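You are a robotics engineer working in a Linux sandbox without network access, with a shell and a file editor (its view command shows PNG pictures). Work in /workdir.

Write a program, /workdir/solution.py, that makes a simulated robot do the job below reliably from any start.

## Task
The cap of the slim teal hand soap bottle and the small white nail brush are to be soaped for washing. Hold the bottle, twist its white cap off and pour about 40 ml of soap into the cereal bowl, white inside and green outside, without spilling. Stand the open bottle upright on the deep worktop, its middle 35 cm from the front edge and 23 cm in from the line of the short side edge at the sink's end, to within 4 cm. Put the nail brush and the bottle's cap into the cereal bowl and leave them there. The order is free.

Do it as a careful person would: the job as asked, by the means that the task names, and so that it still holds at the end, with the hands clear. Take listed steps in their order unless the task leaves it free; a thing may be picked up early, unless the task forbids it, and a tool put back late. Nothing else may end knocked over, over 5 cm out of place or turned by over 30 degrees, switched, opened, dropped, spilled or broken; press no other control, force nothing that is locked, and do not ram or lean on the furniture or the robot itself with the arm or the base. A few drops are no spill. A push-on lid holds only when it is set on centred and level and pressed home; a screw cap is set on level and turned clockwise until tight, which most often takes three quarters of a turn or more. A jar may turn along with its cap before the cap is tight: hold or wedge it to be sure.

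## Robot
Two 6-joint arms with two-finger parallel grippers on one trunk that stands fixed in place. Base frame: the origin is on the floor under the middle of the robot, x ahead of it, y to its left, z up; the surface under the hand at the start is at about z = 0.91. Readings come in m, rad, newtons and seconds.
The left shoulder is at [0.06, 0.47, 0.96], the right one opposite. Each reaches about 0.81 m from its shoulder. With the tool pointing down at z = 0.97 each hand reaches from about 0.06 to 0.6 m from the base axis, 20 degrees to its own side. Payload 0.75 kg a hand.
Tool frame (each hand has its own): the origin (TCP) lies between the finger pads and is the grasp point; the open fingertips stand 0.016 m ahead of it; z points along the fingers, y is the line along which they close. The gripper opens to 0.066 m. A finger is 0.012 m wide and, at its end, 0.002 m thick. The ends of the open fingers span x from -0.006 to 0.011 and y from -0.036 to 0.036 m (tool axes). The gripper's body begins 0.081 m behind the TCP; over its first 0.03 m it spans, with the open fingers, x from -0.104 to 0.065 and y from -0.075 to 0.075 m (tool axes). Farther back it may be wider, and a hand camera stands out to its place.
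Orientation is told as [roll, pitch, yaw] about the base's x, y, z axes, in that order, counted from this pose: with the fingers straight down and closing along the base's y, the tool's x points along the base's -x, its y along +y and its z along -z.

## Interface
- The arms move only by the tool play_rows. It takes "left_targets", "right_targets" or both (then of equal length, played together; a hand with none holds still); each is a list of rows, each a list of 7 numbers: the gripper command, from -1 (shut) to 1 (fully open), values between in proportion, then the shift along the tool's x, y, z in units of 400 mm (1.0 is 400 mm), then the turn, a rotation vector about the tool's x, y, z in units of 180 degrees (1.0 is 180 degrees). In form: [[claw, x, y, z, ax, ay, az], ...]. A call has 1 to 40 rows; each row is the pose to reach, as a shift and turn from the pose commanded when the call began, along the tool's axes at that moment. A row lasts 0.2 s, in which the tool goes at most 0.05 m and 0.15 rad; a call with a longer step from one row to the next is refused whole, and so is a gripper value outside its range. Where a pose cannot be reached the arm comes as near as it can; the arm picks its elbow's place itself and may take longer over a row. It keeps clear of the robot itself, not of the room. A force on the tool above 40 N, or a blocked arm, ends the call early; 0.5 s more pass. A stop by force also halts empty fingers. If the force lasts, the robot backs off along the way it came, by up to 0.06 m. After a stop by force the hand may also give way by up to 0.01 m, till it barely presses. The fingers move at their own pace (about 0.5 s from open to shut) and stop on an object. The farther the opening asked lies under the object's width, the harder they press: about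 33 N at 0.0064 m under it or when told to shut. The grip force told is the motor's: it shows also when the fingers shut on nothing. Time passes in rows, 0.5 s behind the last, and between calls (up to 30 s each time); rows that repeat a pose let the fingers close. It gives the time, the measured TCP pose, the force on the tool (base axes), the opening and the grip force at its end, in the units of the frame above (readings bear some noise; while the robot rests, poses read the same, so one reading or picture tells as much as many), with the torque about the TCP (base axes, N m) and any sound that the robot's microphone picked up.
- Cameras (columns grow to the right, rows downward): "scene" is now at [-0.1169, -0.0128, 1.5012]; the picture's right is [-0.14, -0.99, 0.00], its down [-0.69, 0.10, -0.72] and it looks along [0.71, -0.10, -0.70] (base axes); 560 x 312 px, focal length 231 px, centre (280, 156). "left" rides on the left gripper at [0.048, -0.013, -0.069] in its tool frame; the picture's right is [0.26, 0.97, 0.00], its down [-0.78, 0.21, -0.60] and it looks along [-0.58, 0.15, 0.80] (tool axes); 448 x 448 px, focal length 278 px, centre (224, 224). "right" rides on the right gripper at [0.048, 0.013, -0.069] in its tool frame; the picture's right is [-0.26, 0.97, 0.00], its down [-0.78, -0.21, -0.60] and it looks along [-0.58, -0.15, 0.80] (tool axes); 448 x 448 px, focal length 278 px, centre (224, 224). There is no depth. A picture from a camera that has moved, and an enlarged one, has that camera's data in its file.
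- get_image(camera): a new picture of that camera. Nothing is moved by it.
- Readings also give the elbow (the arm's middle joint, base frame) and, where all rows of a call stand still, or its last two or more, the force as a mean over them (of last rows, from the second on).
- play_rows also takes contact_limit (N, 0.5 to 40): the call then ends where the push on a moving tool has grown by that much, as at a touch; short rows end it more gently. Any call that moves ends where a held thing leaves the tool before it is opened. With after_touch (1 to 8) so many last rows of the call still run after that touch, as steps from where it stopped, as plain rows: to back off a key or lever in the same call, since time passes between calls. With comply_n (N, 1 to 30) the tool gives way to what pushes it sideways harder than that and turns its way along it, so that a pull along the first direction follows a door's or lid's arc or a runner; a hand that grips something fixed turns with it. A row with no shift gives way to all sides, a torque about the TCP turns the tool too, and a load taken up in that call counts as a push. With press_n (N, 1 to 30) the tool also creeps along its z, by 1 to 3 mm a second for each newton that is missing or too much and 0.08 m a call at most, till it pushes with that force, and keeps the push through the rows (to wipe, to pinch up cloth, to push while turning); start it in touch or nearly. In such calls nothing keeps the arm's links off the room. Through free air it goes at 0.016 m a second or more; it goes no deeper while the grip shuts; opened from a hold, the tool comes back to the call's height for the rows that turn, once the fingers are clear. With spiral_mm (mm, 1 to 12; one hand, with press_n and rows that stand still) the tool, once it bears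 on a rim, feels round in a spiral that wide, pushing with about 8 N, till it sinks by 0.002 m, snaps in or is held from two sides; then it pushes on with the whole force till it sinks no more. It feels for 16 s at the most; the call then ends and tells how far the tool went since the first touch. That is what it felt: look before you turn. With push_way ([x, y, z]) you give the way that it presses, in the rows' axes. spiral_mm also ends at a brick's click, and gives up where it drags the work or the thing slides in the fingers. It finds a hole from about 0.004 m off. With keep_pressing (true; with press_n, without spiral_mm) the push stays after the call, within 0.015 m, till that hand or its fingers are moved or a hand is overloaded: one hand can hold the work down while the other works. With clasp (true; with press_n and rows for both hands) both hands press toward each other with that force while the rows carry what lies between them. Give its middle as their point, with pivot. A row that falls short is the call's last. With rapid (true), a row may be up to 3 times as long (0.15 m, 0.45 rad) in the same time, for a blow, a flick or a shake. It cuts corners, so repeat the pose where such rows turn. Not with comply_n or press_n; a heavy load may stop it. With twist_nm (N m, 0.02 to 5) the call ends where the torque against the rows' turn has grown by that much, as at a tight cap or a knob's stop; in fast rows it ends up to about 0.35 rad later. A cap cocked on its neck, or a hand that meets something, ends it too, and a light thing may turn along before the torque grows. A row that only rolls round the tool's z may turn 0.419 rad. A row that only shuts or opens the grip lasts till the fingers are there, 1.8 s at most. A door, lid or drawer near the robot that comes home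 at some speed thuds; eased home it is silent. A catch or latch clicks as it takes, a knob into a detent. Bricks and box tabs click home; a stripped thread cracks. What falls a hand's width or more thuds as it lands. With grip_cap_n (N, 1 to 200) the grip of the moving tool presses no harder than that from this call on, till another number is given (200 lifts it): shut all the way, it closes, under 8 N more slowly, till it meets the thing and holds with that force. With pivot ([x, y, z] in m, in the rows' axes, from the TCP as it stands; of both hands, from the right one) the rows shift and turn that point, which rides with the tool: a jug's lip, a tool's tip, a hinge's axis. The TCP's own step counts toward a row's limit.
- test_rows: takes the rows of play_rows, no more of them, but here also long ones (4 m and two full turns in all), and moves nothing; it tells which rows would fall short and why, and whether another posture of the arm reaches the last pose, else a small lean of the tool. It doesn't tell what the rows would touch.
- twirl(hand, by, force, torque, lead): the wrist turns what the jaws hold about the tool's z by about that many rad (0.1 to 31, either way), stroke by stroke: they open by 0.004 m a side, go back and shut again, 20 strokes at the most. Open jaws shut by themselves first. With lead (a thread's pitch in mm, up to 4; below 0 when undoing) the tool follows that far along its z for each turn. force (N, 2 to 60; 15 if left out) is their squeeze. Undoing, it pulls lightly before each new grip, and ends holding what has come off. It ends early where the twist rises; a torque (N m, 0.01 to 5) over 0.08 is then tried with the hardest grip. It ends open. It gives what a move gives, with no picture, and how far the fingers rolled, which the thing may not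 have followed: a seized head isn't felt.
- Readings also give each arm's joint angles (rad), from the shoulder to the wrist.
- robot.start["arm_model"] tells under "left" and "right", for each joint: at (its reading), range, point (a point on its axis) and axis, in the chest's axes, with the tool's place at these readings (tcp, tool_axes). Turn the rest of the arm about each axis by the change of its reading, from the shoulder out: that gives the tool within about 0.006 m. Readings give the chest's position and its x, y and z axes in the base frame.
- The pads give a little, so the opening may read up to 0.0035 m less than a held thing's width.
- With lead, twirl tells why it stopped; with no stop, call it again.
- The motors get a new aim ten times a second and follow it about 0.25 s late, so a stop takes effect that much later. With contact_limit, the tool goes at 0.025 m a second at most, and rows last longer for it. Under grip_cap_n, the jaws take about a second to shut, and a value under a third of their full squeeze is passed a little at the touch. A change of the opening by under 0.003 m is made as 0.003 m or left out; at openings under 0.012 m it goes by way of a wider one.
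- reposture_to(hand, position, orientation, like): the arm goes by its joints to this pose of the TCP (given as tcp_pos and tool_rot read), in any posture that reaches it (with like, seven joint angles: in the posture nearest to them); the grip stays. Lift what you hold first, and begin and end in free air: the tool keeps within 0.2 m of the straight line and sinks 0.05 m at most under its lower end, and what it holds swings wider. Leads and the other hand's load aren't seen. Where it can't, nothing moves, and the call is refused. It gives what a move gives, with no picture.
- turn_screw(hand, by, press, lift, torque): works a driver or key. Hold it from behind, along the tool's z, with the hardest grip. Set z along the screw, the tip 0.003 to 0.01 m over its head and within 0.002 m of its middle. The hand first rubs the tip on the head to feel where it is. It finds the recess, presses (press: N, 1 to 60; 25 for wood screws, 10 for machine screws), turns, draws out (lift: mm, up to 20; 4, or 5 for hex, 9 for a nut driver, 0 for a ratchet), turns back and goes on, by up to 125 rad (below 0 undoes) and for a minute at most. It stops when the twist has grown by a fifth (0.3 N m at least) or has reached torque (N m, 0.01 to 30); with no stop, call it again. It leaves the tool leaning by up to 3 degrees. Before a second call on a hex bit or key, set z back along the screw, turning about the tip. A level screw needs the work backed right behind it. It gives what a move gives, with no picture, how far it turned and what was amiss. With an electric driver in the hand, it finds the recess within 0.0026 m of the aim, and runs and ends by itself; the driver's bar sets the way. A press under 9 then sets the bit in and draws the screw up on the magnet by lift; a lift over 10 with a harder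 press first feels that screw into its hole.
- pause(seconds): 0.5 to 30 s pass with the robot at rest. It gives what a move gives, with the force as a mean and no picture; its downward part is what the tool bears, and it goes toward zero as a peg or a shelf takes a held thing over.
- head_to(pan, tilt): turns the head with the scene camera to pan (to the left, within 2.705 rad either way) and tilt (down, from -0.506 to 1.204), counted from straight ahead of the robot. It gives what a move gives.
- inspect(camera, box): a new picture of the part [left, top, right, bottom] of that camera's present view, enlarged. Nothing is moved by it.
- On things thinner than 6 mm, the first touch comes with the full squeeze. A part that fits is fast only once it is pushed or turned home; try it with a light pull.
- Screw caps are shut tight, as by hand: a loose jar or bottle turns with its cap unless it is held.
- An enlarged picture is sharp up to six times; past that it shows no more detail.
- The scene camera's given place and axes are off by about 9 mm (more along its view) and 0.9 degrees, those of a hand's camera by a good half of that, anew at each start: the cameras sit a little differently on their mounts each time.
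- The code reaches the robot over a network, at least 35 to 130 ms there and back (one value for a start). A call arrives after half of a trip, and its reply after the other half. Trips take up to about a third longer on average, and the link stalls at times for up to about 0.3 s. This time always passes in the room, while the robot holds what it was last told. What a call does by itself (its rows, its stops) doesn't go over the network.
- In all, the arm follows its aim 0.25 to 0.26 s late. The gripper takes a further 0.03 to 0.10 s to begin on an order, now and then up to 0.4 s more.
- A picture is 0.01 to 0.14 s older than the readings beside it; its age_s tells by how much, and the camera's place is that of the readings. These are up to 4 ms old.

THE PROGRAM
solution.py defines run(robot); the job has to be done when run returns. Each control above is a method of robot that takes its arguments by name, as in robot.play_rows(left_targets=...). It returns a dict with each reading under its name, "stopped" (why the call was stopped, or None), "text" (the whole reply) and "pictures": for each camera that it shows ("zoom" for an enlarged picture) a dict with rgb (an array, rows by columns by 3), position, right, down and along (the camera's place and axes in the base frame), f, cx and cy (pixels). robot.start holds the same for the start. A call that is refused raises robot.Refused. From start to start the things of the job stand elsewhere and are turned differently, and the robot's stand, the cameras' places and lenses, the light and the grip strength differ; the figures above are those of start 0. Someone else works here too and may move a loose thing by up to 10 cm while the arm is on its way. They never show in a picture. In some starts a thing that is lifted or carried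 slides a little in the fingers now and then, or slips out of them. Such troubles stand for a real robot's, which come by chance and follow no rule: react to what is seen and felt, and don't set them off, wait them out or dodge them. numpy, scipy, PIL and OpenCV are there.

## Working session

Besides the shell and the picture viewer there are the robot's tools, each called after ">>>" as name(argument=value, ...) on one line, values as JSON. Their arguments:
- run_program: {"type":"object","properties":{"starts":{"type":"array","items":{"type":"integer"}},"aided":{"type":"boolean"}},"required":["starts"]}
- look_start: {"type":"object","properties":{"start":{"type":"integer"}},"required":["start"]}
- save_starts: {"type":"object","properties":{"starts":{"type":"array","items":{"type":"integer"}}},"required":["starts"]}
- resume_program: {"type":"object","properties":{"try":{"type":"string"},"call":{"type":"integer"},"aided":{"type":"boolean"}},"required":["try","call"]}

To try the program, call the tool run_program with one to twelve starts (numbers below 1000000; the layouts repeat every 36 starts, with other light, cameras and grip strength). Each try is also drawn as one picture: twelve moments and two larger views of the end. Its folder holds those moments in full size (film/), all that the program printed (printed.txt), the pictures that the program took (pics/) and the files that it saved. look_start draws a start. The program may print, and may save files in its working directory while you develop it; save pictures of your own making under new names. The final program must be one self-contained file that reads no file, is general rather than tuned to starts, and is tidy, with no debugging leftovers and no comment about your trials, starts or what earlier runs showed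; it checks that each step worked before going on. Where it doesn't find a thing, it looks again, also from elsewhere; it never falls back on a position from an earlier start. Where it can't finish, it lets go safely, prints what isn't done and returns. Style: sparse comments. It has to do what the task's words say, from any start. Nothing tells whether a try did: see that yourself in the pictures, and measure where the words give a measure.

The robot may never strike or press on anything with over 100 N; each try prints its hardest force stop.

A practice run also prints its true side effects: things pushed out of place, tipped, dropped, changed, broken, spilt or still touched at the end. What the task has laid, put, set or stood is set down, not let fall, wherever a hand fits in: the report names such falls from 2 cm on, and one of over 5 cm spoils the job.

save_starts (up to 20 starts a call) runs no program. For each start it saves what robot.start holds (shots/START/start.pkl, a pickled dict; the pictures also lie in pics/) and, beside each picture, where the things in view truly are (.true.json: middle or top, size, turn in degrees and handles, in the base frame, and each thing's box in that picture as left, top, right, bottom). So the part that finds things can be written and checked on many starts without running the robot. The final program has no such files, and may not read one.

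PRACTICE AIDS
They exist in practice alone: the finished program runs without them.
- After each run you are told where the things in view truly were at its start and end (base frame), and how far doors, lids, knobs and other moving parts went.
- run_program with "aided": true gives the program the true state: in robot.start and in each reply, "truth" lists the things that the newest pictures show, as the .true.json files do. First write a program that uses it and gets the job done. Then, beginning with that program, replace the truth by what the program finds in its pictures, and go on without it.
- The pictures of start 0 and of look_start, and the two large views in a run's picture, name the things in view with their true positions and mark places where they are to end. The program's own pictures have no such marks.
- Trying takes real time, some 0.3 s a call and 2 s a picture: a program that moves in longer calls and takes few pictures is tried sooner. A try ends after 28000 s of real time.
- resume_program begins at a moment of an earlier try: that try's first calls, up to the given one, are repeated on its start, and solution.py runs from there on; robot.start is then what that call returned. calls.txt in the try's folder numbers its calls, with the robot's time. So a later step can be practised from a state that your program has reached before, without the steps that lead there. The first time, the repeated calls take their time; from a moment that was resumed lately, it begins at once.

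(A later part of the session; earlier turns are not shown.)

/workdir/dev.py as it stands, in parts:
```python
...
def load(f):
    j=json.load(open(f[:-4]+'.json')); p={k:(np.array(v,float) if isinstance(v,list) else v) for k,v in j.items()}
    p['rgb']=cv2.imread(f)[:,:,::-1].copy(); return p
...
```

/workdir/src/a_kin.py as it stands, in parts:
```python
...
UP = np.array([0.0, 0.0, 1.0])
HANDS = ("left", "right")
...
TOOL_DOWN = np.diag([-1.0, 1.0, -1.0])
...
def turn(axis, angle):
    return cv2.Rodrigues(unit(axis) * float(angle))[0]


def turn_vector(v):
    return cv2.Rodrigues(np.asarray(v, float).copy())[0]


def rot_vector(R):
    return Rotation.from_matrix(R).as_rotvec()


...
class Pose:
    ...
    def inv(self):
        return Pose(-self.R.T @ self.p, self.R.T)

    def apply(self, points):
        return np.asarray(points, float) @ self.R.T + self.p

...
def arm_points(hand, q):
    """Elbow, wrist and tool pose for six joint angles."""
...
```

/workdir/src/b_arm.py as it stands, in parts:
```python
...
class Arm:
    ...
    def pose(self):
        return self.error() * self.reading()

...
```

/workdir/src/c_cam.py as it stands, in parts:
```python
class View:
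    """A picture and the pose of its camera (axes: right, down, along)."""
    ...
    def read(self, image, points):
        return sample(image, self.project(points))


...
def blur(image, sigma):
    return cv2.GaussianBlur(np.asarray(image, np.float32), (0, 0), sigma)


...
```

View /workdir/v/a.png

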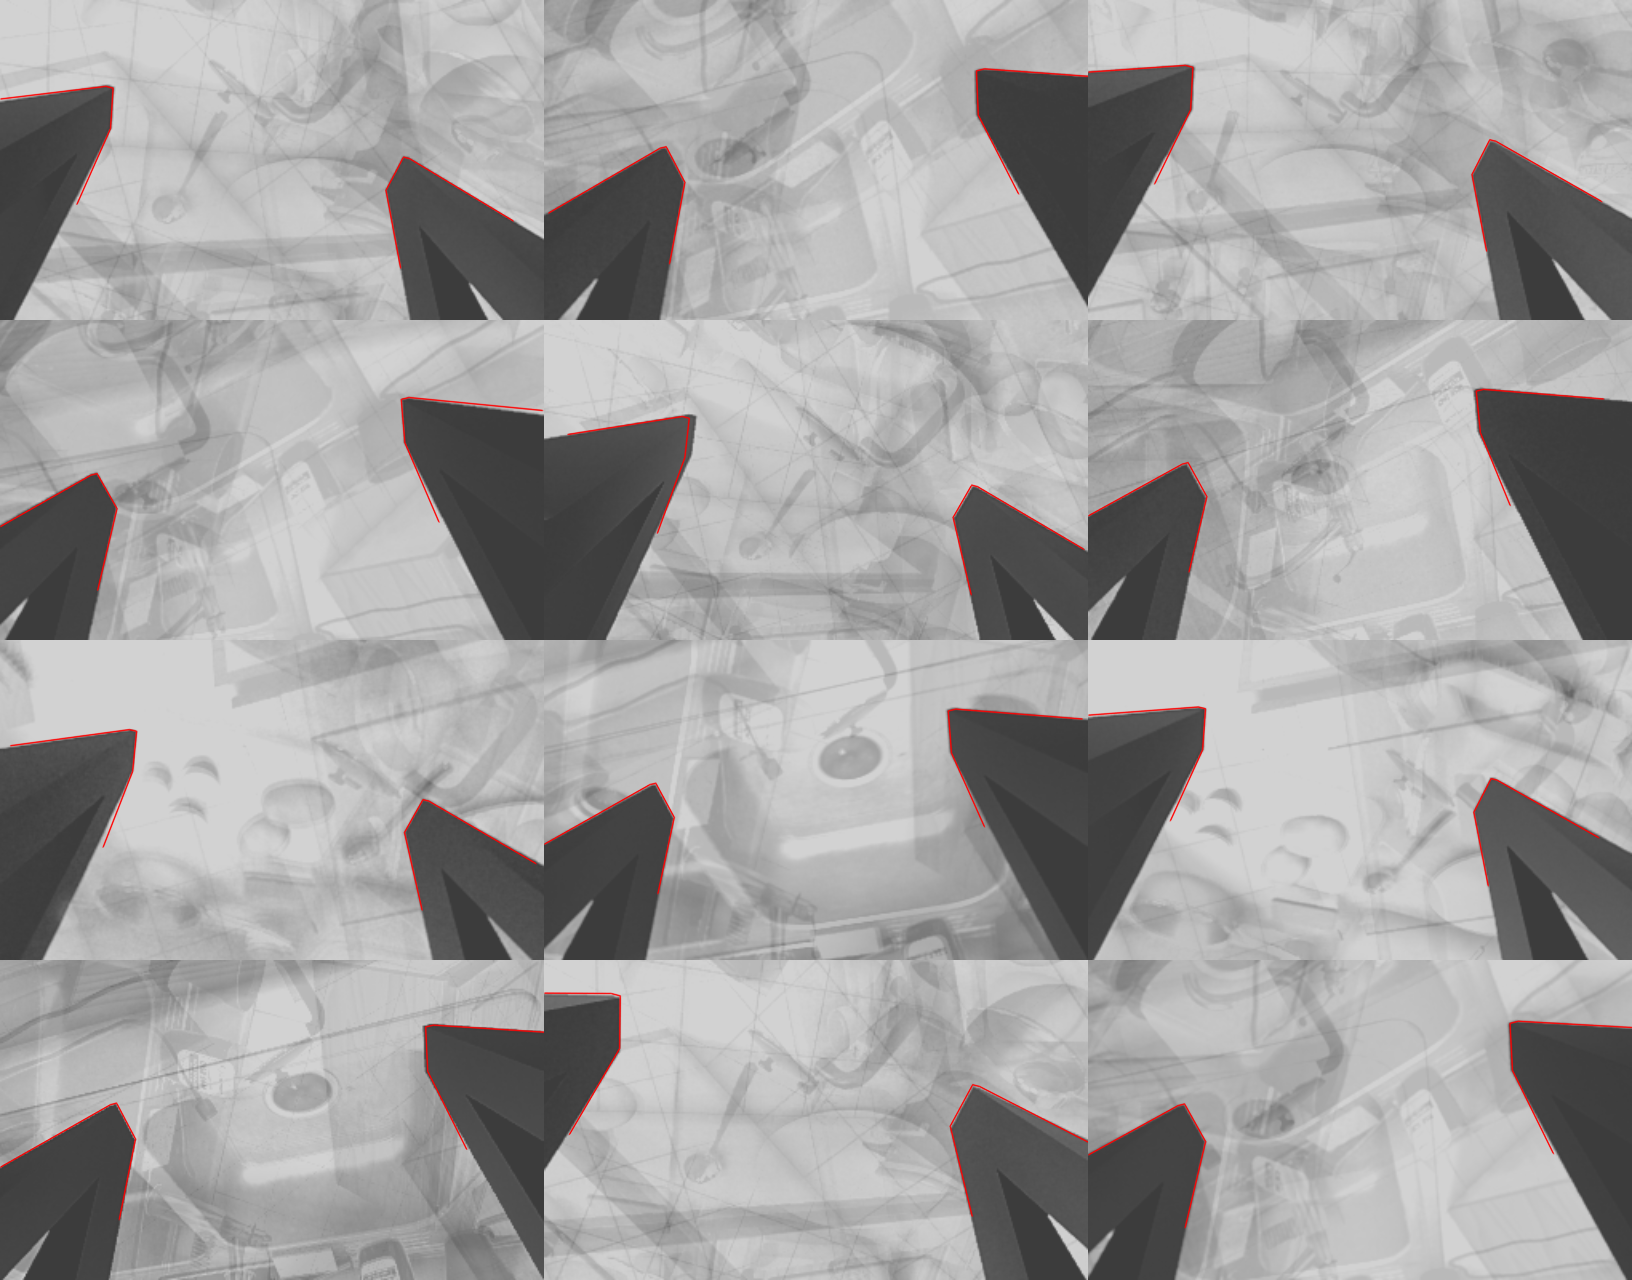

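```bash
cd /workdir && cat > t11.py <<'E'
import pickle,glob
exec(open('src/a_kin.py').read());exec(open('src/c_cam.py').read())
np.set_printoptions(suppress=True,linewidth=170,precision=2)
G=np.array([[x,y,0.91] for x in np.arange(.33,.6,.015) for y in np.arange(0,.35,.015)])
def feats(v,tint):
    c=np.log(blur(v.rgb,0.8)+4)-np.log(tint+4); return c[...,1],c[...,0]-c[...,1],c[...,2]-c[...,1]
rows=[]
for r in ('runs/012_start14','runs/012_start3','runs/012_start0'):
    D=pickle.load(open(r+'/log.pkl','rb')); S=View(D['scene']); tint=np.median(S.read(S.rgb,G),0); print(tint)
    v=View(D['wide']); l,a,b=feats(v,tint)
    g=lambda m,k:cv2.cvtColor(np.clip(128+k*m,0,255).astype(np.uint8),8)
    rows.append(np.hstack([v.rgb[:,:,::-1].astype(np.uint8),g(a,300),g(b,400)]))
    v=View(D['hand soap bottle']); l,a,b=feats(v,tint)
    rows.append(np.hstack([v.rgb[:,:,::-1].astype(np.uint8),g(a,300),g(b,400)]))
cv2.imwrite('v/a.png',np.vstack(rows))
E
python3 t11.py
```

```text
[151.65 135.94  99.91]
[170.26 159.09 120.55]
[123.81 112.51  83.47]
```

View /workdir/v/a.png

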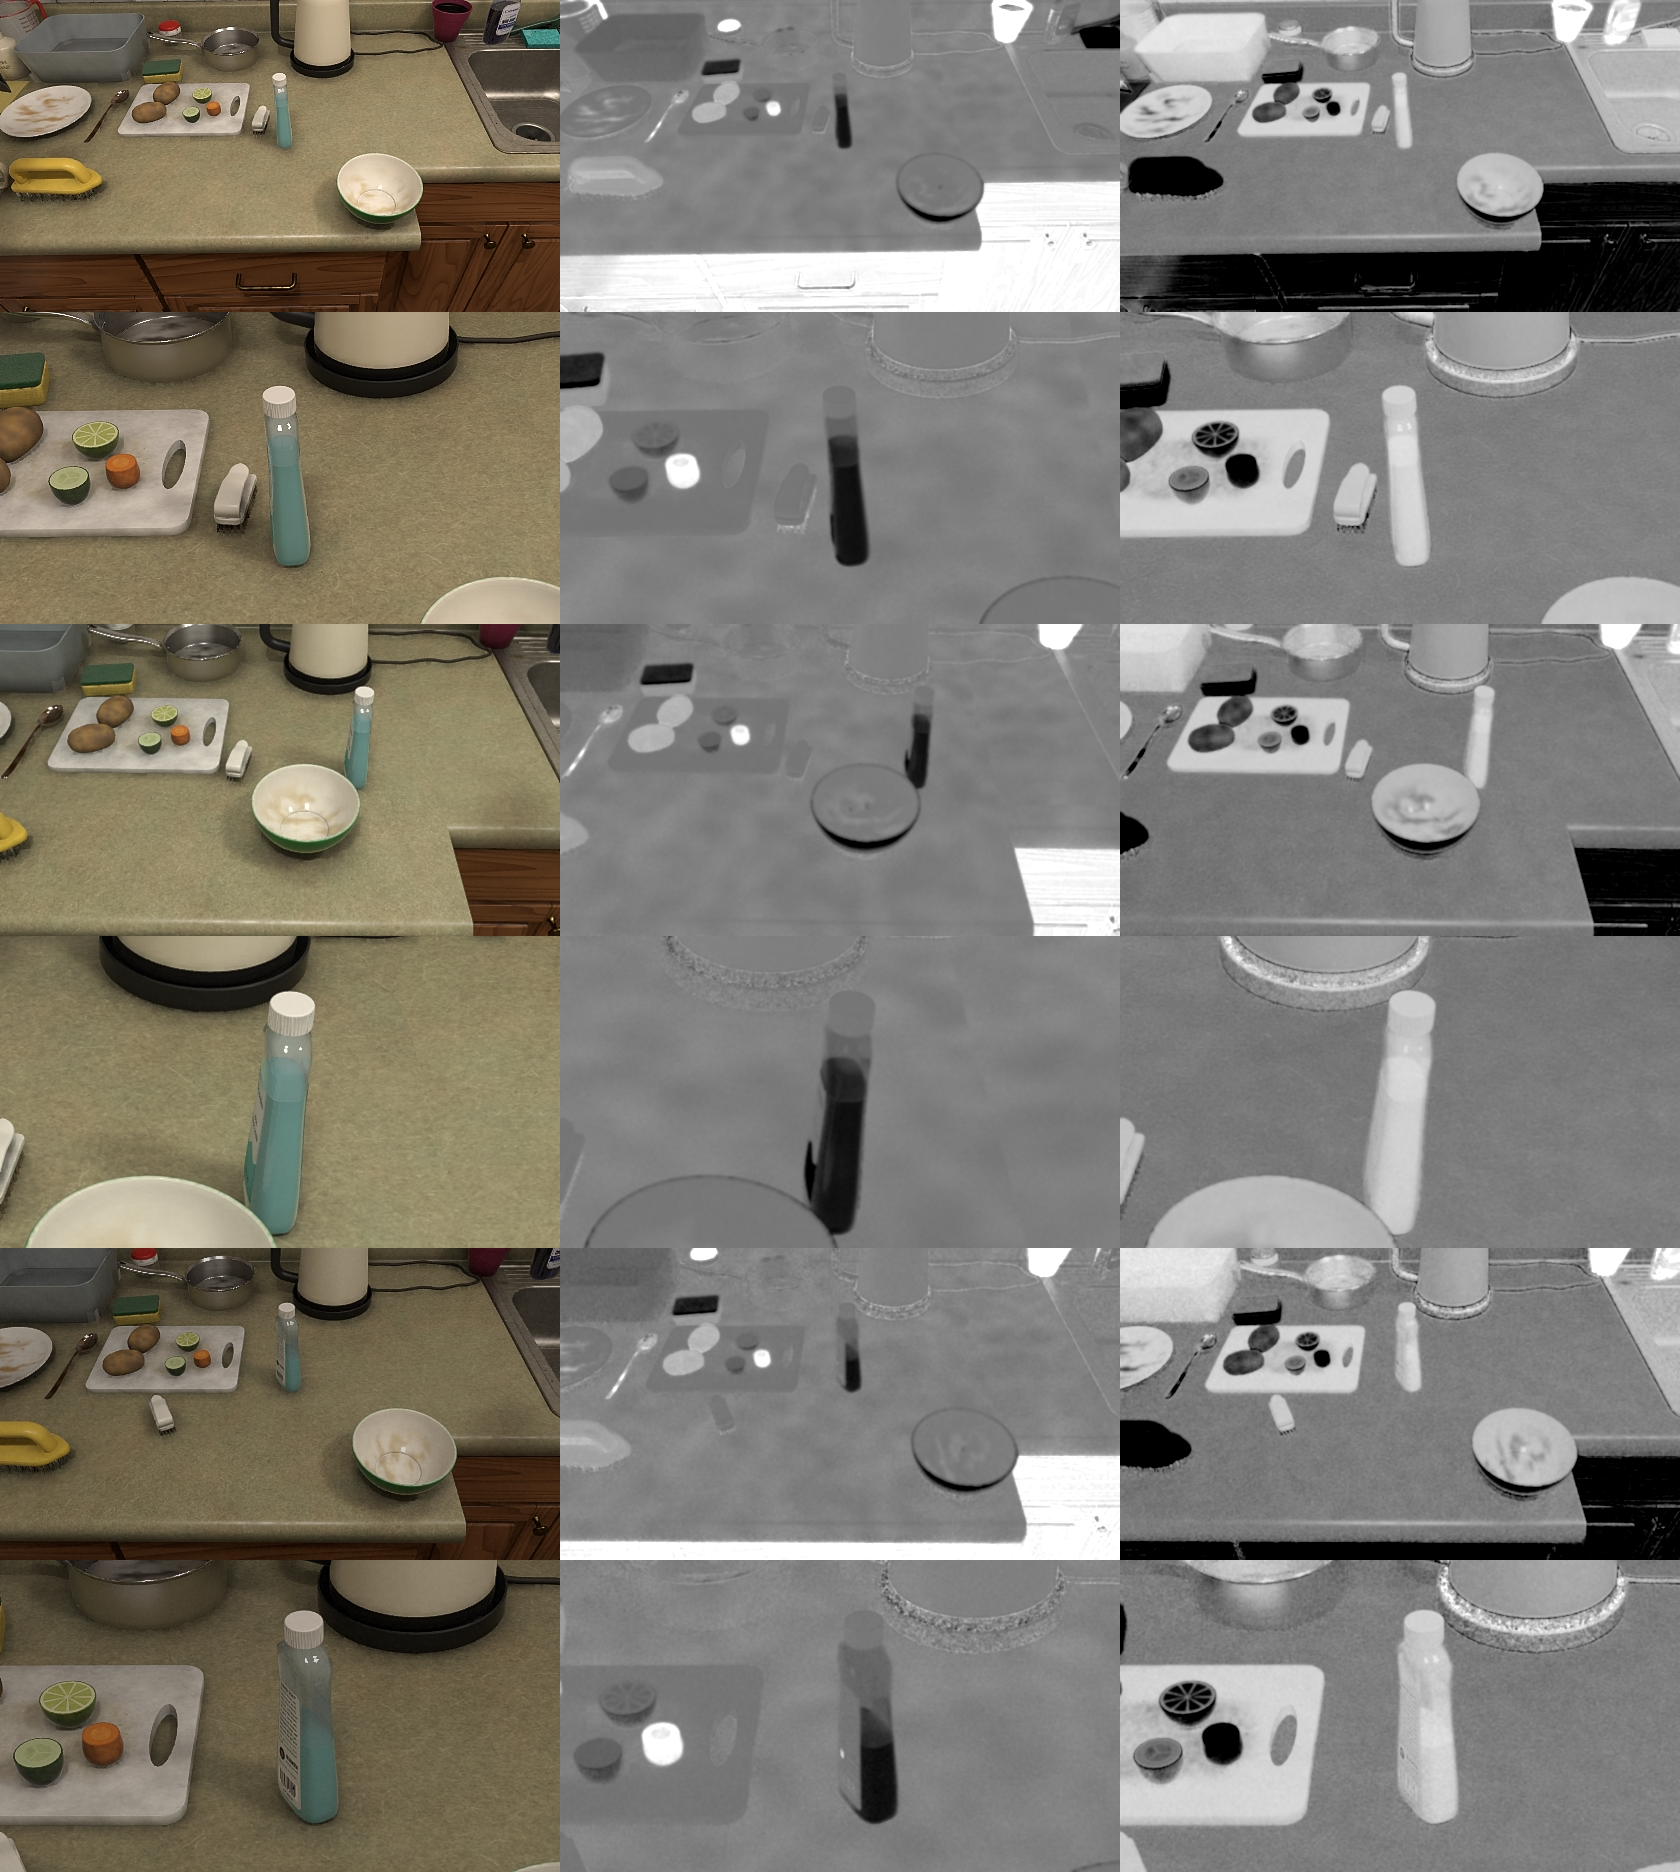

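```bash
cd /workdir && cat > src/c_cam.py <<'E'


def ramp(x, low, high):
    return np.clip((x - low) / (high - low), 0, 1)


def blur(image, sigma):
    return cv2.GaussianBlur(np.asarray(image, np.float32), (0, 0), sigma)


def sample(image, uv):
    uv = np.asarray(uv, np.float32)
    flat = uv.reshape(-1, 2)
    n = len(flat)
    grid = np.resize(flat, ((n + 1023) // 1024, 1024, 2))
    out = cv2.remap(image, grid, None, cv2.INTER_LINEAR, borderMode=cv2.BORDER_REPLICATE)
    return out.reshape(-1, *image.shape[2:])[:n].reshape(uv.shape[:-1] + image.shape[2:])


def simplex_search(cost, start, steps, calls=400):
    start, steps = np.asarray(start, float), np.asarray(steps, float)
    corners = np.vstack([np.zeros(len(start)), np.eye(len(start))])
    fit = minimize(lambda x: cost(start + x * steps), corners[0], method="Nelder-Mead",
                   options={"initial_simplex": corners, "xatol": 0.02, "fatol": 1e9, "maxfev": calls})
    return start + fit.x * steps


class View:
    """A picture and the pose of its camera (axes: right, down, along)."""

    def __init__(self, picture):
        self.rgb = np.asarray(picture["rgb"], np.float32)
        self.f = float(picture["f"])
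        self.centre = np.array([picture["cx"], picture["cy"]], float) - 0.5
        U, _, Vt = np.linalg.svd(np.array([picture["right"], picture["down"], picture["along"]], float).T)
        self.pose = Pose(picture["position"], U @ Vt)
        self.size = np.array(self.rgb.shape[1::-1])

    def grade(self, tint):
        """Colour classes, from 0 to 1, judged against the worktop's own colour."""
        c = np.log(blur(self.rgb, 0.7) + 4) - np.log(np.float32(tint) + 4)
        self.light, self.red, self.blue = c[..., 1], c[..., 0] - c[..., 1], c[..., 2] - c[..., 1]
        self.lit = ramp(self.light, -1.1, -0.7)
        self.pale = ramp(self.blue, 0.02, 0.15) * self.lit
        self.teal = ramp(-self.red, 0.09, 0.33) * self.pale
        self.white = self.pale * ramp(self.light + self.red, -0.7, 0.2) * (1 - self.teal)
        self.green = ramp(-self.red, 0.15, 0.4) * (1 - ramp(self.blue, 0.04, 0.14))
        self.bare = ramp(np.abs(self.blue), 0.11, 0.05) * ramp(np.abs(self.red), 0.18, 0.1) * self.lit
        return self

    def project(self, points):
        c = (np.asarray(points, float) - self.pose.p) @ self.pose.R
        return self.centre + self.f * c[..., :2] / np.maximum(c[..., 2:], 1e-3)

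    def rays(self, pixels):
        d = (np.asarray(pixels, float) - self.centre) / self.f
        return np.concatenate([d, np.ones_like(d[..., :1])], -1) @ self.pose.R.T

    def on_level(self, pixels, z):
        d = self.rays(pixels)
        return self.pose.p + d * (z - self.pose.p[2]) / np.minimum(d[..., 2:], -1e-3)

    def shows(self, points, margin=0):
        uv = self.project(points)
        return np.all((uv >= margin) & (uv <= self.size - 1 - margin), -1)

    def pixels_per_metre(self, point):
        return self.f / max((point - self.pose.p) @ self.pose.R[:, 2], 0.02)

    def read(self, image, points):
        return sample(image, self.project(points)) * self.shows(points)

    def mask(self, parts):
        """The pixels that convex parts cover."""
        out = np.zeros(self.rgb.shape[:2], np.uint8)
        for part in parts:
            hull = cv2.convexHull(np.float32(np.clip(self.project(part), -2000, 2000)))
            cv2.fillConvexPoly(out, np.int32(hull * 16), 255, cv2.LINE_8, 4)
        return out

    def outline(self, parts, spacing):
        """Points on the silhouette of convex parts, as weights of their corners, and outward normals."""
        corners = np.vstack(parts)
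        uv = self.project(corners)
        rows, normals, first = [], [], 0
        for part in parts:
            loop = first + cv2.convexHull(np.float32(uv[first:first + len(part)]), returnPoints=False).ravel()
            weights, normal = spread(uv, np.append(loop, loop[0]), spacing)
            rows.append(weights)
            normals.append(normal)
            first += len(part)
        rows, normals = np.vstack(rows), np.vstack(normals)
        outer = sample(self.mask(parts), rows @ uv + 2.5 * normals) < 128
        return rows[outer], normals[outer]


def spread(uv, chain, spacing):
    step = np.diff(uv[chain], axis=0)
    length = np.linalg.norm(step, axis=1) + 1e-9
    run = np.append(0, np.cumsum(length))
    n = int(np.clip(run[-1] / spacing, 6, 200))
    at = (np.arange(n) + 0.5) * run[-1] / n
    k = np.searchsorted(run, at) - 1
    share = (at - run[k]) / length[k]
    weights = np.zeros((n, len(uv)))
    weights[np.arange(n), chain[k]] += 1 - share
    weights[np.arange(n), chain[k + 1]] += share
    return weights, np.stack([step[k, 1], -step[k, 0]], 1) / length[k, None]


def snap(sights, model, start, slack, reaches=(8, 5, 3, 2), outline=None):
    """Fits model(x), a list of convex parts, to where each view's evidence falls off.

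    Returns x and the share of the outline that lies on such an edge.
    """
    start, slack = np.asarray(start, float), np.asarray(slack, float)
    x, share = start.copy(), 0.0
    for reach in reaches:
        parts = model(x)
        corners = np.vstack(parts)
        nudged = [np.vstack(model(x + d)) for d in np.diag(slack * 0.01)]
        slopes, offsets, strengths = [], [], []
        for view, evidence in sights:
            weights, normal = (outline or view.outline)(parts, 3.0)
            uv = weights @ view.project(corners)
            inside = np.all((uv > 2) & (uv < view.size - 3), 1)
            weights, normal, uv = weights[inside], normal[inside], uv[inside]
            if len(uv) < 6:
                continue
            t = np.arange(-reach - 1.5, reach + 1.6, 0.5)
            profile = sample(evidence, uv[:, None] + t[:, None] * normal[:, None])
            fall, t = profile[:, :-6] - profile[:, 6:], t[3:-3]
            best = np.argmax(fall * (1 - 0.4 * (t / reach) ** 2), 1)
            strength = np.maximum(fall[np.arange(len(best)), best], 0)
            near = np.maximum(fall - 0.6 * strength[:, None], 0) * (np.abs(t - t[best][:, None]) <= 2) + 1e-9
            offsets.append((near * t).sum(1) / near.sum(1))
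            strengths.append(ramp(strength, 0.08, 0.35))
            slopes.append(np.stack([((weights @ view.project(c) - uv) * normal).sum(1) * 100 for c in nudged], 1))
        if not offsets:
            return x, 0.0
        A, b, strength = np.vstack(slopes), np.concatenate(offsets), np.concatenate(strengths)
        step = np.zeros(len(x))
        for width in (reach, reach / 2, reach / 3, reach / 3):
            w = 0.3 * strength / (1 + ((b - A @ step) / max(width, 0.8)) ** 2) ** 2
            step = np.linalg.solve(A.T @ (A * w[:, None]) + np.eye(len(x)), A.T @ (w * b) - (x - start) / slack)
        x = x + step * slack
        share = float(np.mean(strength * (np.abs(b - A @ step) < 1.5)))
    return x, share


def room_rotation(views, reach):
    """The turn, in base axes, that makes the straight lines in the views plumb, level and square."""
    normals, middles, lengths = [], [], []
    for view in views:
        grey = np.log(blur(view.rgb.mean(2), 0.6) + 12)
        grey = np.clip(128 + 220 * (grey - blur(grey, 12)), 0, 255).astype(np.uint8)
        found = cv2.createLineSegmentDetector().detect(cv2.resize(grey, None, fx=2, fy=2,
                                                                  interpolation=cv2.INTER_CUBIC))[0]
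        if found is None:
            continue
        ends = (found.reshape(-1, 2, 2) - 0.5) / 2
        length = np.linalg.norm(ends[:, 0] - ends[:, 1], axis=1)
        rays = view.rays(ends[length > 12])
        normals.append(np.cross(rays[:, 0], rays[:, 1]))
        middles.append(rays.sum(1))
        lengths.append(length[length > 12])
    if not normals:
        return None
    n, m, length = np.vstack(normals), np.vstack(middles), np.concatenate(lengths)
    n /= np.linalg.norm(n, axis=1)[:, None]
    m /= np.linalg.norm(m, axis=1)[:, None]
    noise = 0.0015 + 0.25 / length ** 1.1

    def misfit(w):
        R = turn_vector(w)
        slant = (n @ R.T) / np.sqrt(1.02 - (m @ R.T) ** 2)
        return np.abs(slant).min(1)

    def cost(w, slack):
        return -np.sum(np.sqrt(length) / (1 + (misfit(w) / (noise + slack)) ** 2))

    steps = np.linspace(-reach, reach, 7)
    starts = sorted(([a, b, c] for a in steps for b in steps for c in steps), key=lambda w: cost(w, reach / 6))
    fits = []
    for w in starts[:4]:
        for slack in (reach / 10, 0.0):
            w = simplex_search(lambda x: cost(x, slack), w, [reach / 10] * 3)
        fits.append(w)
    w = min(fits, key=lambda x: cost(x, 0.0))
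    if np.sum(misfit(w) < noise) < 15 or np.abs(w).max() > 1.3 * reach:
        return None
    return turn_vector(w)
E
cat > t12.py <<'E'
import pickle,glob
exec(open('src/a_kin.py').read());exec(open('src/c_cam.py').read())
np.set_printoptions(suppress=True,linewidth=170,precision=2)
def reading(st,h):
    return Pose(st[h+'_tcp_pos'],Rotation.from_euler('xyz',st[h+'_tool_rot']).as_matrix()@TOOL_DOWN)
def ev(v):
    g=blur(v.rgb.mean(2),0.7); return ramp(g/np.percentile(g,80),0.7,0.2)
data=[];nom={h:[] for h in HANDS}
for s in range(36):
    st=pickle.load(open(f'shots/{s}/start.pkl','rb'))
    for h in HANDS:
        v=View(st['pictures'][h]); nom[h].append(reading(st,h).inv()*v.pose); data.append((h,v,ev(v)))
N={h:Pose(np.mean([p.p for p in nom[h]],0),Rotation.from_matrix([p.R for p in nom[h]]).mean().as_matrix()) for h in HANDS}
for h in HANDS: print(N[h].p.round(4).tolist(),N[h].R.T.round(4).tolist())
multi=[]
for r in sorted(glob.glob('runs/012_*')):
    D=pickle.load(open(r+'/log.pkl','rb'))
    for h in HANDS:
        vs=[View(c[2]) for c in D['cal'] if c[0]==h]; multi.append((h,vs[0],np.mean([ev(v) for v in vs],0)))
for h,v,_ in data+multi: v.pose=N[h]
def lines(m):
    x1,x0,y,k1,k0,my,m0=m; z=.016
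    return [np.array([[x1+.022*k1,s*(y+.0015+.022*my),z-.022],[x1,s*(y+.0015),z],[x1,s*y,z],[x0,s*y,z],[x0-.022*k0,s*(y+.022*m0),z-.022]])[::s] for s in(-1,1)]
def moved(m,x,v):
    M=Pose(x[:3],np.eye(3)); R=turn_vector(x[3:6]); return [(L-v.pose.p-x[:3])@R+v.pose.p for L in lines(m)]
def ol(v):
    def f(parts,sp):
        uv=v.project(np.vstack(parts)); a=[spread(uv,np.arange(5)+k,sp) for k in(0,5)]
        return np.vstack([x[0] for x in a]),np.vstack([x[1] for x in a])
    return f
SL=[.005]*3+[.005]*3
def fit(v,im,m):
    return snap([(v,im)],lambda x:moved(m,x,v),np.zeros(6),SL,(36,24,12,6,3,2),ol(v))
m=np.array([0.008, -0.002, 0.033, 0.2, 0.3, 0.55,0.05])
for it in range(8):
    R=[fit(v,im,m) for h,v,im in data]
    d=np.array([r[0] for r in R if r[1]>0.5]); print(len(d),d.mean(0)*1000,d.std(0)*1000); mean=d.mean(0)*[1,0,1,0,0,0]
    ms=[]
    for h,v,im in multi:
        x=fit(v,im,m)[0]-mean
        ms.append(snap([(v,im)],lambda mm:moved(mm,x,v),m,[.001,.001,.001,.03,.03,.03,.03],(8,5,3,2),ol(v))[0])
    m=np.mean(ms,0); print(m.round(4).tolist())
for h,v,im in multi: d,s=fit(v,im,m); print(h,d*1000,round(s,2))
print(lines(m)[1].round(4).tolist())
E
time python3 t12.py
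```

```text
[0.0476, -0.0126, -0.0687] [[0.2561, 0.9667, -0.0004], [-0.7756, 0.2052, -0.597], [-0.577, 0.1531, 0.8023]]
[0.0477, 0.0126, -0.0691] [[-0.2562, 0.9666, -0.0005], [-0.7756, -0.2059, -0.5967], [-0.5769, -0.1525, 0.8025]]
0 nan nan/workdir/t12.py:37: RuntimeWarning: Mean of empty slice.
  d=np.array([r[0] for r in R if r[1]>0.5]); print(len(d),d.mean(0)*1000,d.std(0)*1000); mean=d.mean(0)*[1,0,1,0,0,0]
numpy/_core/_methods.py:144: RuntimeWarning: invalid value encountered in scalar divide
  ret = ret.dtype.type(ret / rcount)
numpy/_core/_methods.py:222: RuntimeWarning: Degrees of freedom <= 0 for slice
  ret = _var(a, axis=axis, dtype=dtype, out=out, ddof=ddof,
numpy/_core/_methods.py:180: RuntimeWarning: invalid value encountered in divide
  arrmean = um.true_divide(arrmean, div, out=arrmean,
numpy/_core/_methods.py:214: RuntimeWarning: invalid value encountered in scalar divide
  ret = ret.dtype.type(ret / rcount)
Traceback (most recent call last):
  File "/workdir/t12.py", line 37, in <module>
    d=np.array([r[0] for r in R if r[1]>0.5]); print(len(d),d.mean(0)*1000,d.std(0)*1000); mean=d.mean(0)*[1,0,1,0,0,0]
                                                                                                ~~~~~~~~~^~~~~~~~~~~~~~
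TypeError: can't multiply sequence by non-int of type 'numpy.float64'

real	0m2.122s
user	0m1.736s
sys	0m0.407s
```

```bash
cd /workdir && sed -i 's/\[::s\]/[::-s]/' t12.py && time python3 t12.py
```

```text
[0.0476, -0.0126, -0.0687] [[0.2561, 0.9667, -0.0004], [-0.7756, 0.2052, -0.597], [-0.577, 0.1531, 0.8023]]
[0.0477, 0.0126, -0.0691] [[-0.2562, 0.9666, -0.0005], [-0.7756, -0.2059, -0.5967], [-0.5769, -0.1525, 0.8025]]
72 [-0.2  -0.71  0.86 -0.06 -0.78  0.18] [4.23 2.88 5.57 1.12 0.51 2.18]
[0.0081, -0.0017, 0.0329, 0.1818, 0.2974, 0.5443, 0.0662]
72 [ 0.15 -0.71 -0.35 -0.16 -0.93  0.52] [4.32 2.87 5.71 1.96 0.64 3.63]
[0.0082, -0.0017, 0.0328, 0.175, 0.3026, 0.5414, 0.0754]
72 [ 0.01 -0.7  -0.08 -0.16 -0.72  0.58] [4.32 2.86 5.71 2.09 0.66 3.87]
[0.0083, -0.0016, 0.0327, 0.1732, 0.3081, 0.5395, 0.0783]
72 [-0.01 -0.7  -0.01 -0.17 -0.57  0.59] [4.32 2.86 5.71 2.12 0.67 3.9 ]
[0.0083, -0.0016, 0.0327, 0.173, 0.3131, 0.5379, 0.08]
72 [-0.01 -0.7   0.   -0.17 -0.5   0.58] [4.32 2.86 5.7  2.14 0.68 3.91]
[0.0083, -0.0015, 0.0327, 0.1733, 0.3176, 0.5365, 0.0815]
72 [-0.01 -0.7   0.01 -0.18 -0.47  0.59] [4.32 2.86 5.71 2.15 0.69 3.89]
[0.0083, -0.0015, 0.0327, 0.1736, 0.3216, 0.5352, 0.083]
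72 [-0.01 -0.7   0.01 -0.19 -0.44  0.59] [4.32 2.87 5.71 2.16 0.7  3.88]
[0.0083, -0.0015, 0.0327, 0.1739, 0.3252, 0.534, 0.0844]
72 [-0.01 -0.7   0.01 -0.19 -0.43  0.59] [4.33 2.87 5.71 2.17 0.7  3.88]
[0.0083, -0.0015, 0.0327, 0.1742, 0.3285, 0.5328, 0.0857]
left [ 4.13  0.27 -2.81 -1.39 -1.42  1.68] 1.0
right [-0.42 -3.56  1.15 -1.96  0.55  2.51] 1.0
left [ 0.18  2.25 -3.32  1.41 -0.02 -2.59] 1.0
right [-0.16  2.2   1.68  1.2  -1.07 -4.18] 1.0
left [ 4.95 -7.04 -4.55  4.91  0.28 -6.53] 1.0
right [-0.13  3.79 -4.24 -3.62 -0.34  5.17] 1.0
left [ 3.39 -4.23 -2.72 -0.85  0.55  2.76] 1.0
right [ 0.3   0.74 -3.44 -2.56 -0.11  4.65] 1.0
left [ 1.37  0.7  -6.49 -2.52 -0.56  4.63] 1.0
right [-1.17 -2.26  0.34 -2.63 -0.39  4.87] 1.0
left [-9.28  4.35  8.22 -0.5   2.1   1.04] 1.0
right [-4.12 -0.62  5.08 -0.93 -0.17  1.28] 1.0
[[-0.0087, 0.0346, -0.006], [-0.0015, 0.0327, 0.016], [0.0083, 0.0327, 0.016], [0.0083, 0.0342, 0.016], [0.0122, 0.0459, -0.006]]
real	0m4.818s
user	0m4.795s
sys	0m0.220s
```

```bash
cd /workdir && cat > src/d_cal.py <<'E'


FINGER_EDGE = np.array([[-0.0087, 0.0346, -0.006], [-0.0015, 0.0327, 0.016], [0.0083, 0.0327, 0.016],
                        [0.0083, 0.0342, 0.016], [0.0122, 0.0459, -0.006]])


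def fit_mount(views, tool):
    """How far a hand's camera sits from its told place, in its own axes, by the open fingers in its views."""
    greys = [blur(v.rgb.mean(2), 0.7) for v in views]
    dark = np.mean([ramp(g / np.percentile(g, 80), 0.7, 0.2) for g in greys], 0)
    view = views[0]
    edges = [tool.apply(FINGER_EDGE), tool.apply(FINGER_EDGE[::-1] * [1, -1, 1])]

    def model(x):
        return [(view.pose * Pose(x[:3], turn_vector(x[3:])).inv() * view.pose.inv()).apply(e) for e in edges]

    def outline(parts, spacing):
        pieces = [spread(view.project(np.vstack(parts)), np.arange(5) + k, spacing) for k in (0, 5)]
        return np.vstack([p[0] for p in pieces]), np.vstack([p[1] for p in pieces])

    x, share = snap([(view, dark)], model, np.zeros(6), [0.005] * 6, (40, 24, 12, 6, 3, 2), outline)
    return x[:3] if share > 0.6 else np.zeros(3)


def fit_joint_zeros(hand, shots):
    """Joint offsets and the camera's turn on its mount, by the room's lines in (joint readings, view) pairs."""
    shots = [(q, view.pose.R, room_rotation([view], 0.16)) for q, view in shots]

    def misfit(x):
        out = [x[:6] / [0.03, 0.01, 0.01, 0.04, 0.03, 0.06], x[6:] / 0.008]
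        for q, camera, seen in shots:
            if seen is not None:
                error = arm_points(hand, q + x[:6])[2].R @ arm_points(hand, q)[2].R.T
                out.append(rot_vector(error @ camera @ turn_vector(x[6:]) @ (seen @ camera).T) / 0.004)
        return np.concatenate(out)

    x = least_squares(misfit, np.zeros(9), loss="soft_l1").x
    return x[:6], turn_vector(x[6:])
E
cat > t13.py <<'E'
import pickle,glob
for f in ('a_kin','c_cam','d_cal'): exec(open(f'src/{f}.py').read())
np.set_printoptions(suppress=True,linewidth=170,precision=1)
G=np.array([[x,y,0.91] for x in np.arange(.33,.6,.015) for y in np.arange(0,.35,.015)])
def ring(r,z,n=48):
    a=np.arange(n)*2*np.pi/n; return np.stack([r*np.cos(a),r*np.sin(a),np.full(n,z)],1)
DATA=[]
for r in sorted(glob.glob('runs/011_*'))+sorted(glob.glob('runs/012_*')):
    D=pickle.load(open(r+'/log.pkl','rb'))
    if '011' in r:
        T,shots,log=D; cal=[(l[0],l[1],l[4]) for l in log]
    else: T,shots,cal=D['T'],D,[c[:3] for c in D['cal']]
    C=room_rotation([View(shots['scene']),View(shots['wide'])],0.04); S=View(shots['scene']); tint=np.median(S.read(S.rgb,G),0)
    V={}
    for k in ('scene','wide','hand soap bottle','cereal bowl','nail brush'):
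        v=View(shots[k]).grade(tint); v.pose=Pose(v.pose.p,C@v.pose.R); V[k]=v
    bw=np.array(T['cereal bowl']['centre'][:2]+[0.977])
    v=V['cereal bowl']
    x,s=snap([(v,v.white)],lambda x:[ring(0.0725,0)+x],bw,[.02,.02,.02],(24,12,6,3,2))
    x2,s=snap([(v,v.white)],lambda x:[ring(x[2],.977)+[x[0],x[1],0]],[*bw[:2],.0725],[.02,.02,.02],(24,12,6,3,2))
    print(r,'scene',(x-bw)*1000,(x2-[*bw[:2],0])*1000,round(s,2))
    HV={}
    for h in HANDS:
        sh=[(c[1],View(c[2])) for c in cal if c[0]==h]
        zero,Rm=fit_joint_zeros(h,sh[:5]); d=fit_mount([v for q,v in sh],arm_points(h,sh[0][0])[2])
        px=np.vstack([v.read(v.rgb,G[:,None])[:,0][v.shows(G)] if 0 else sample(v.rgb,v.project(G))[v.shows(G)] for q,v in sh]); px=px[px.mean(1)>60]
        t=np.median(px,0) if len(px)>30 else tint
        print('   ',h,np.degrees(zero),d*1000,len(px),(np.log(t/t[1])-np.log(tint/tint[1]))*100)
        HV[h]=[]
        for q,v in sh:
            v.pose=arm_points(h,q+zero)[2]*arm_points(h,q)[2].inv()*v.pose*Pose(d,Rm); v.grade(t); HV[h].append(v)
            if v.shows(ring(.075,0)+bw).mean()>0.7:
                x,s=snap([(v,v.white)],lambda x:[ring(0.0725,0)+x],bw,[.02,.02,.02],(24,12,6,3,2))
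                if s>0.4: print('          ',(x-bw)*1000,'mount part',v.pose.R@d*1000,round(s,2))
    DATA.append((r,T,V,HV))
for r,T,V,HV in DATA:
    for v in list(V.values())+HV['left']+HV['right']: v.pose=(v.pose.p,v.pose.R)
E
time python3 t13.py
```

```text
Traceback (most recent call last):
  File "/workdir/t13.py", line 13, in <module>
    C=room_rotation([View(shots['scene']),View(shots['wide'])],0.04); S=View(shots['scene']); tint=np.median(S.read(S.rgb,G),0)
                                                                                                             ~~~~~~^^^^^^^^^
  File "<string>", line 71, in read
ValueError: operands could not be broadcast together with shapes (432,3) (432,) 

real	0m0.603s
user	0m0.729s
sys	0m0.062s
```

```bash
cd /workdir && sed -i 's/S.read(S.rgb,G),0)/sample(S.rgb,S.project(G)),0)/' t13.py && time python3 t13.py
```

```text
runs/011_start10 scene [ 1.3 -5.2 11.6] [12.4 -4.4 74.1] 1.0
    left [ 0.  -0.1 -0.1  0.5 -1.8 -5.8] [ 0.7 -2.2 -8. ] 1248 [-3.1  0.   2.2]
           [ 6.8 -0.1  4.3] mount part [-6.4  3.5  4.1] 0.88
           [5.2 1.9 5. ] mount part [-3.7  7.5  0.7] 0.95
           [ 6.9 -0.7  4.5] mount part [-3.8  6.5  3.7] 0.77
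    right [-0.2 -0.  -0.   0.3 -1.4  1.7] [-3.6  0.3  7.5] 502 [-2.4  0.   6.2]
runs/011_start13 scene [-3.1  2.7 12.4] [10.  -2.3 74.3] 0.99
    left [ 0.1  0.2  0.2 -0.   0.8  1.6] [-0.7 -1.3 -7.5] 1276 [-0.9  0.   3.9]
           [-4.8  3.   4.7] mount part [-7.   2.8  1.5] 1.0
           [-4.5  5.4  2.6] mount part [-4.9  5.6  2. ] 0.69
           [-5.2  9.3  3.1] mount part [-6.9  3.4  0.5] 1.0
           [-8.2  9.1  7.3] mount part [-5.   5.8  0.5] 0.67
    right [-0.7  0.   0.   2.7 -1.1 -1.8] [-2.  -1.7  8.5] 534 [-0.3  0.   2.6]
           [2.7 1.9 1.8] mount part [ 4.5  0.8 -7.7] 1.0
runs/011_start19 scene [ 6.8  8.9 -4.5] [ 2.  10.  71.9] 1.0
    left [-0.4 -0.1 -0.1  2.2 -1.6 -2.5] [-1.5 -1.2 -0.2] 1283 [-0.6  0.   3.8]
           [ 2.1 -3.9  2.7] mount part [-1.4 -1.2 -0.7] 0.91
           [2.6 0.5 3.3] mount part [-1.6 -0.3 -0.9] 0.86
           [ 4.5 -1.7  2.5] mount part [-1.7 -0.  -0.9] 0.69
           [2.2 1.7 3.3] mount part [-1.3 -1.3 -0.5] 0.95
           [ 1.  -1.3  3. ] mount part [-1.3 -0.2 -1.4] 0.93
    right [ 0.2 -0.1 -0.1 -0.4 -2.   1.6] [-0.3  3.6 13.6] 506 [-1.8  0.   5. ]
           [6.5 0.8 0.7] mount part [11.3  3.9 -7.5] 0.72
runs/011_start28 scene [-7.  -3.9 10.2] [ 2.9 -3.9 73.9] 1.0
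    left [ 0.2 -0.1 -0.1 -1.6  0.1  6.3] [-5.1 -2.  -4.1] 1233 [-3.1  0.   0.9]
           [1.9 5.8 4.9] mount part [-4.9 -4.4  1.8] 0.73
           [-0.6  7.8  5.7] mount part [-6.8 -0.   0.3] 0.91
           [2.  5.2 5.7] mount part [-6.8 -0.5  0.7] 0.79
           [0.4 5.5 5.3] mount part [-6.5  0.5 -2. ] 1.0
    right [-0.4 -0.2 -0.2  2.5 -2.1  0.8] [-4.   2.  -3.3] 528 [ 1.   0.  -0.2]
           [3.5 3.1 2.8] mount part [ 0.7 -4.6  3.1] 0.41
runs/012_start0 scene [ 0.7 -0.9  0.2] [ 0.9 -1.  72.5] 1.0
    left [-1.2 -0.  -0.   2.7  1.6  2.3] [ 1.2 -1.6 -4.1] 111 [ 1.7  0.  -1.2]
    right [ 0.  -0.  -0.   0.1  0.   0.1] [-3.5  0.2  1.9] 0 [0. 0. 0.]
runs/012_start11 scene [-2.2  9.1  6.3] [ 6.8  6.7 73.4] 0.94
    left [ 0.8  0.1  0.1 -2.2 -1.4  1.3] [ 2.   2.7 -2.2] 96 [-1.3  0.  -3.9]
    right [ 0.  -0.1 -0.1 -0.2  0.5 -3.9] [ 1.9 -0.8  1.6] 0 [0. 0. 0.]
runs/012_start14 scene [-12.5  -0.6   9.8] [-3.5 -2.6 73.9] 1.0
    left [-0.2 -0.1 -0.1  1.1 -0.9  2.6] [-5.6 -3.  -7.5] 131 [-3.4  0.   4.2]
    right [-0.  -0.1 -0.1 -0.2 -0.7  3. ] [ 3.   1.7 -4.2] 0 [0. 0. 0.]
runs/012_start21 scene [-2.2 -2.3  1.3] [-1.  -2.1 72.7] 0.96
    left [-0.2  0.   0.   0.9 -3.9 -2.1] [-3.1 -1.7 -4.5] 255 [0.5 0.  3.2]
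    right [ 0.2  0.2  0.2 -0.3 -0.6 -2.1] [ 1.1  1.3 -3.4] 0 [0. 0. 0.]
runs/012_start26 scene [3.4 5.3 8.5] [15.   5.4 73.7] 0.99
    left [-0.8  0.1  0.1  2.5 -0.8  1.3] [ 0.2  2.7 -5.9] 209 [ 4.   0.  -3.8]
    right [ 1.  -0.1 -0.1 -2.7 -1.1  1.1] [-2.6  0.5  0.9] 0 [0. 0. 0.]
runs/012_start3 scene [-5.5  3.8  4.1] [-1.4  3.6 73.1] 0.97
    left [-0.2  0.1  0.1 -0.2  0.9  1.7] [ 1.7  3.7 12.5] 81 [1. 0. 1.]
    right [ 0.2  0.1  0.1 -0.5  1.3 -2.7] [0.4 0.3 5.9] 0 [0. 0. 0.]
real	0m20.138s
user	0m17.452s
sys	0m2.682s
```

```bash
cd /workdir && cat >> t13.py <<'E'
pickle.dump([(r,T,{k:v.__dict__ for k,v in V.items()}) for r,T,V,HV in DATA],open('sc.pkl','wb'))
E
python3 t13.py >/dev/null; cat > t14.py <<'E'
import pickle,glob
for f in ('a_kin','c_cam','d_cal'): exec(open(f'src/{f}.py').read())
np.set_printoptions(suppress=True,linewidth=170,precision=1)
def mk(d):
    v=View.__new__(View); v.__dict__.update(d); v.pose=Pose(*v.pose); return v
D=[(r,T,{k:mk(d) for k,d in V.items()}) for r,T,V in pickle.load(open('sc.pkl','rb'))]
def oval(a,b,z,p=2.0,n=24):
    t=np.arange(n)*2*np.pi/n; c,s=np.cos(t),np.sin(t)
    return np.stack([a*np.sign(c)*np.abs(c)**(2/p),b*np.sign(s)*np.abs(s)**(2/p),np.full(n,z)],1)
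Z=[0.0,0.008,0.05,0.10,0.132,0.146]
def body(m):
    R=[oval(m[i],m[6+i],Z[i],m[12] if i<5 else 2.2) for i in range(6)]
    return [np.vstack(R[:3]),np.vstack(R[2:4]),np.vstack(R[3:5]),np.vstack(R[4:]),np.vstack([oval(.0135,.0135,.15),oval(.0135,.0135,.165)])]
m=np.array([.026,.03,.027,.023,.026,.014,.013,.0165,.0155,.014,.015,.013,3.0])
def place(x): return Pose([x[0],x[1],.91+x[3]],turn(UP,x[2]))
for it in range(4):
    ms=[];ims=[]
    for r,T,V in D:
        v=V['hand soap bottle']; t=T['hand soap bottle']; x0=[*t['centre'][:2],np.radians(t['yaw']),0]; e=.7*v.pale+.3*v.teal
        x,s=snap([(v,e)],lambda x:[place(x).apply(p) for p in body(m)],x0,[.02,.02,.002,.008],(20,10,5,3,2))
        ms.append(snap([(v,e)],lambda mm:[place(x).apply(p) for p in body(mm)],m,[.001]*12+[.3],(4,3,2))[0])
        x2,s2=snap([(v,e)],lambda x:[place(x).apply(p) for p in body(m)],x,[.02,.02,.3,.008],(5,3,2))
        if it==3:
            print(r,t['yaw'],(x-x0)*1000,round(s,2),'yaw err',np.degrees(x2[2]-x0[2]).round(1))
            P=[place(x).apply(p) for p in body(m)]; w,n=v.outline(P,3); uv=w@v.project(np.vstack(P))
            o=cv2.resize(v.rgb[:,190:370,::-1].astype(np.uint8),None,fx=2,fy=2,interpolation=2)
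            for p in uv: cv2.circle(o,tuple(np.int32((p-[190,0]+.5)*2)),1,(0,0,255),-1)
            ims.append(o)
    m=m+(np.mean(ms,0)-m)*1.6; print(m*1000)
cv2.imwrite('v/a.png',np.vstack([np.hstack(ims[i:i+5]) for i in (0,5)]))
E
time python3 t14.py
```

```text
[  26.1   30.    27.2   22.7   25.5   14.1   13.3   16.8   15.9   13.6   14.2   13.  2983.1]
[  26.2   29.9   27.3   22.6   25.1   14.2   13.5   16.9   16.    13.5   13.9   12.9 2989.7]
[  26.2   29.8   27.3   22.6   25.    14.4   13.7   17.    16.1   13.4   13.8   12.9 3014.4]
runs/011_start10 81.0 [ 3.6 -5.3 -0.   7.4] 0.74 yaw err 0.8
runs/011_start13 -84.0 [-0.2  0.8 -0.   7.9] 0.94 yaw err -1.5
runs/011_start19 -37.0 [ 2.9  7.5 -0.1 -4.9] 0.98 yaw err -1.0
runs/011_start28 88.0 [-4.3 -4.2  0.   5.1] 0.77 yaw err 1.9
runs/012_start0 -150.0 [-0.6 -2.4  0.  -2.5] 0.97 yaw err 0.2
runs/012_start11 106.0 [-0.3  7.6  0.   3.7] 0.99 yaw err 3.4
runs/012_start14 7.0 [-7.5 -1.7 -0.1  2.8] 1.0 yaw err -1.1
runs/012_start21 -163.0 [-1.7 -1.8  0.1 -2.1] 0.96 yaw err 0.8
runs/012_start26 41.0 [4.2 4.6 0.1 6.7] 0.98 yaw err 0.3
runs/012_start3 3.0 [ 4.3  3.  -0.2 -5. ] 0.84 yaw err -1.2
[  26.3   29.8   27.2   22.6   24.9   14.5   13.8   17.    16.    13.4   13.8   12.9 3040.2]
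real	0m1.978s
user	0m1.944s
sys	0m0.200s
```

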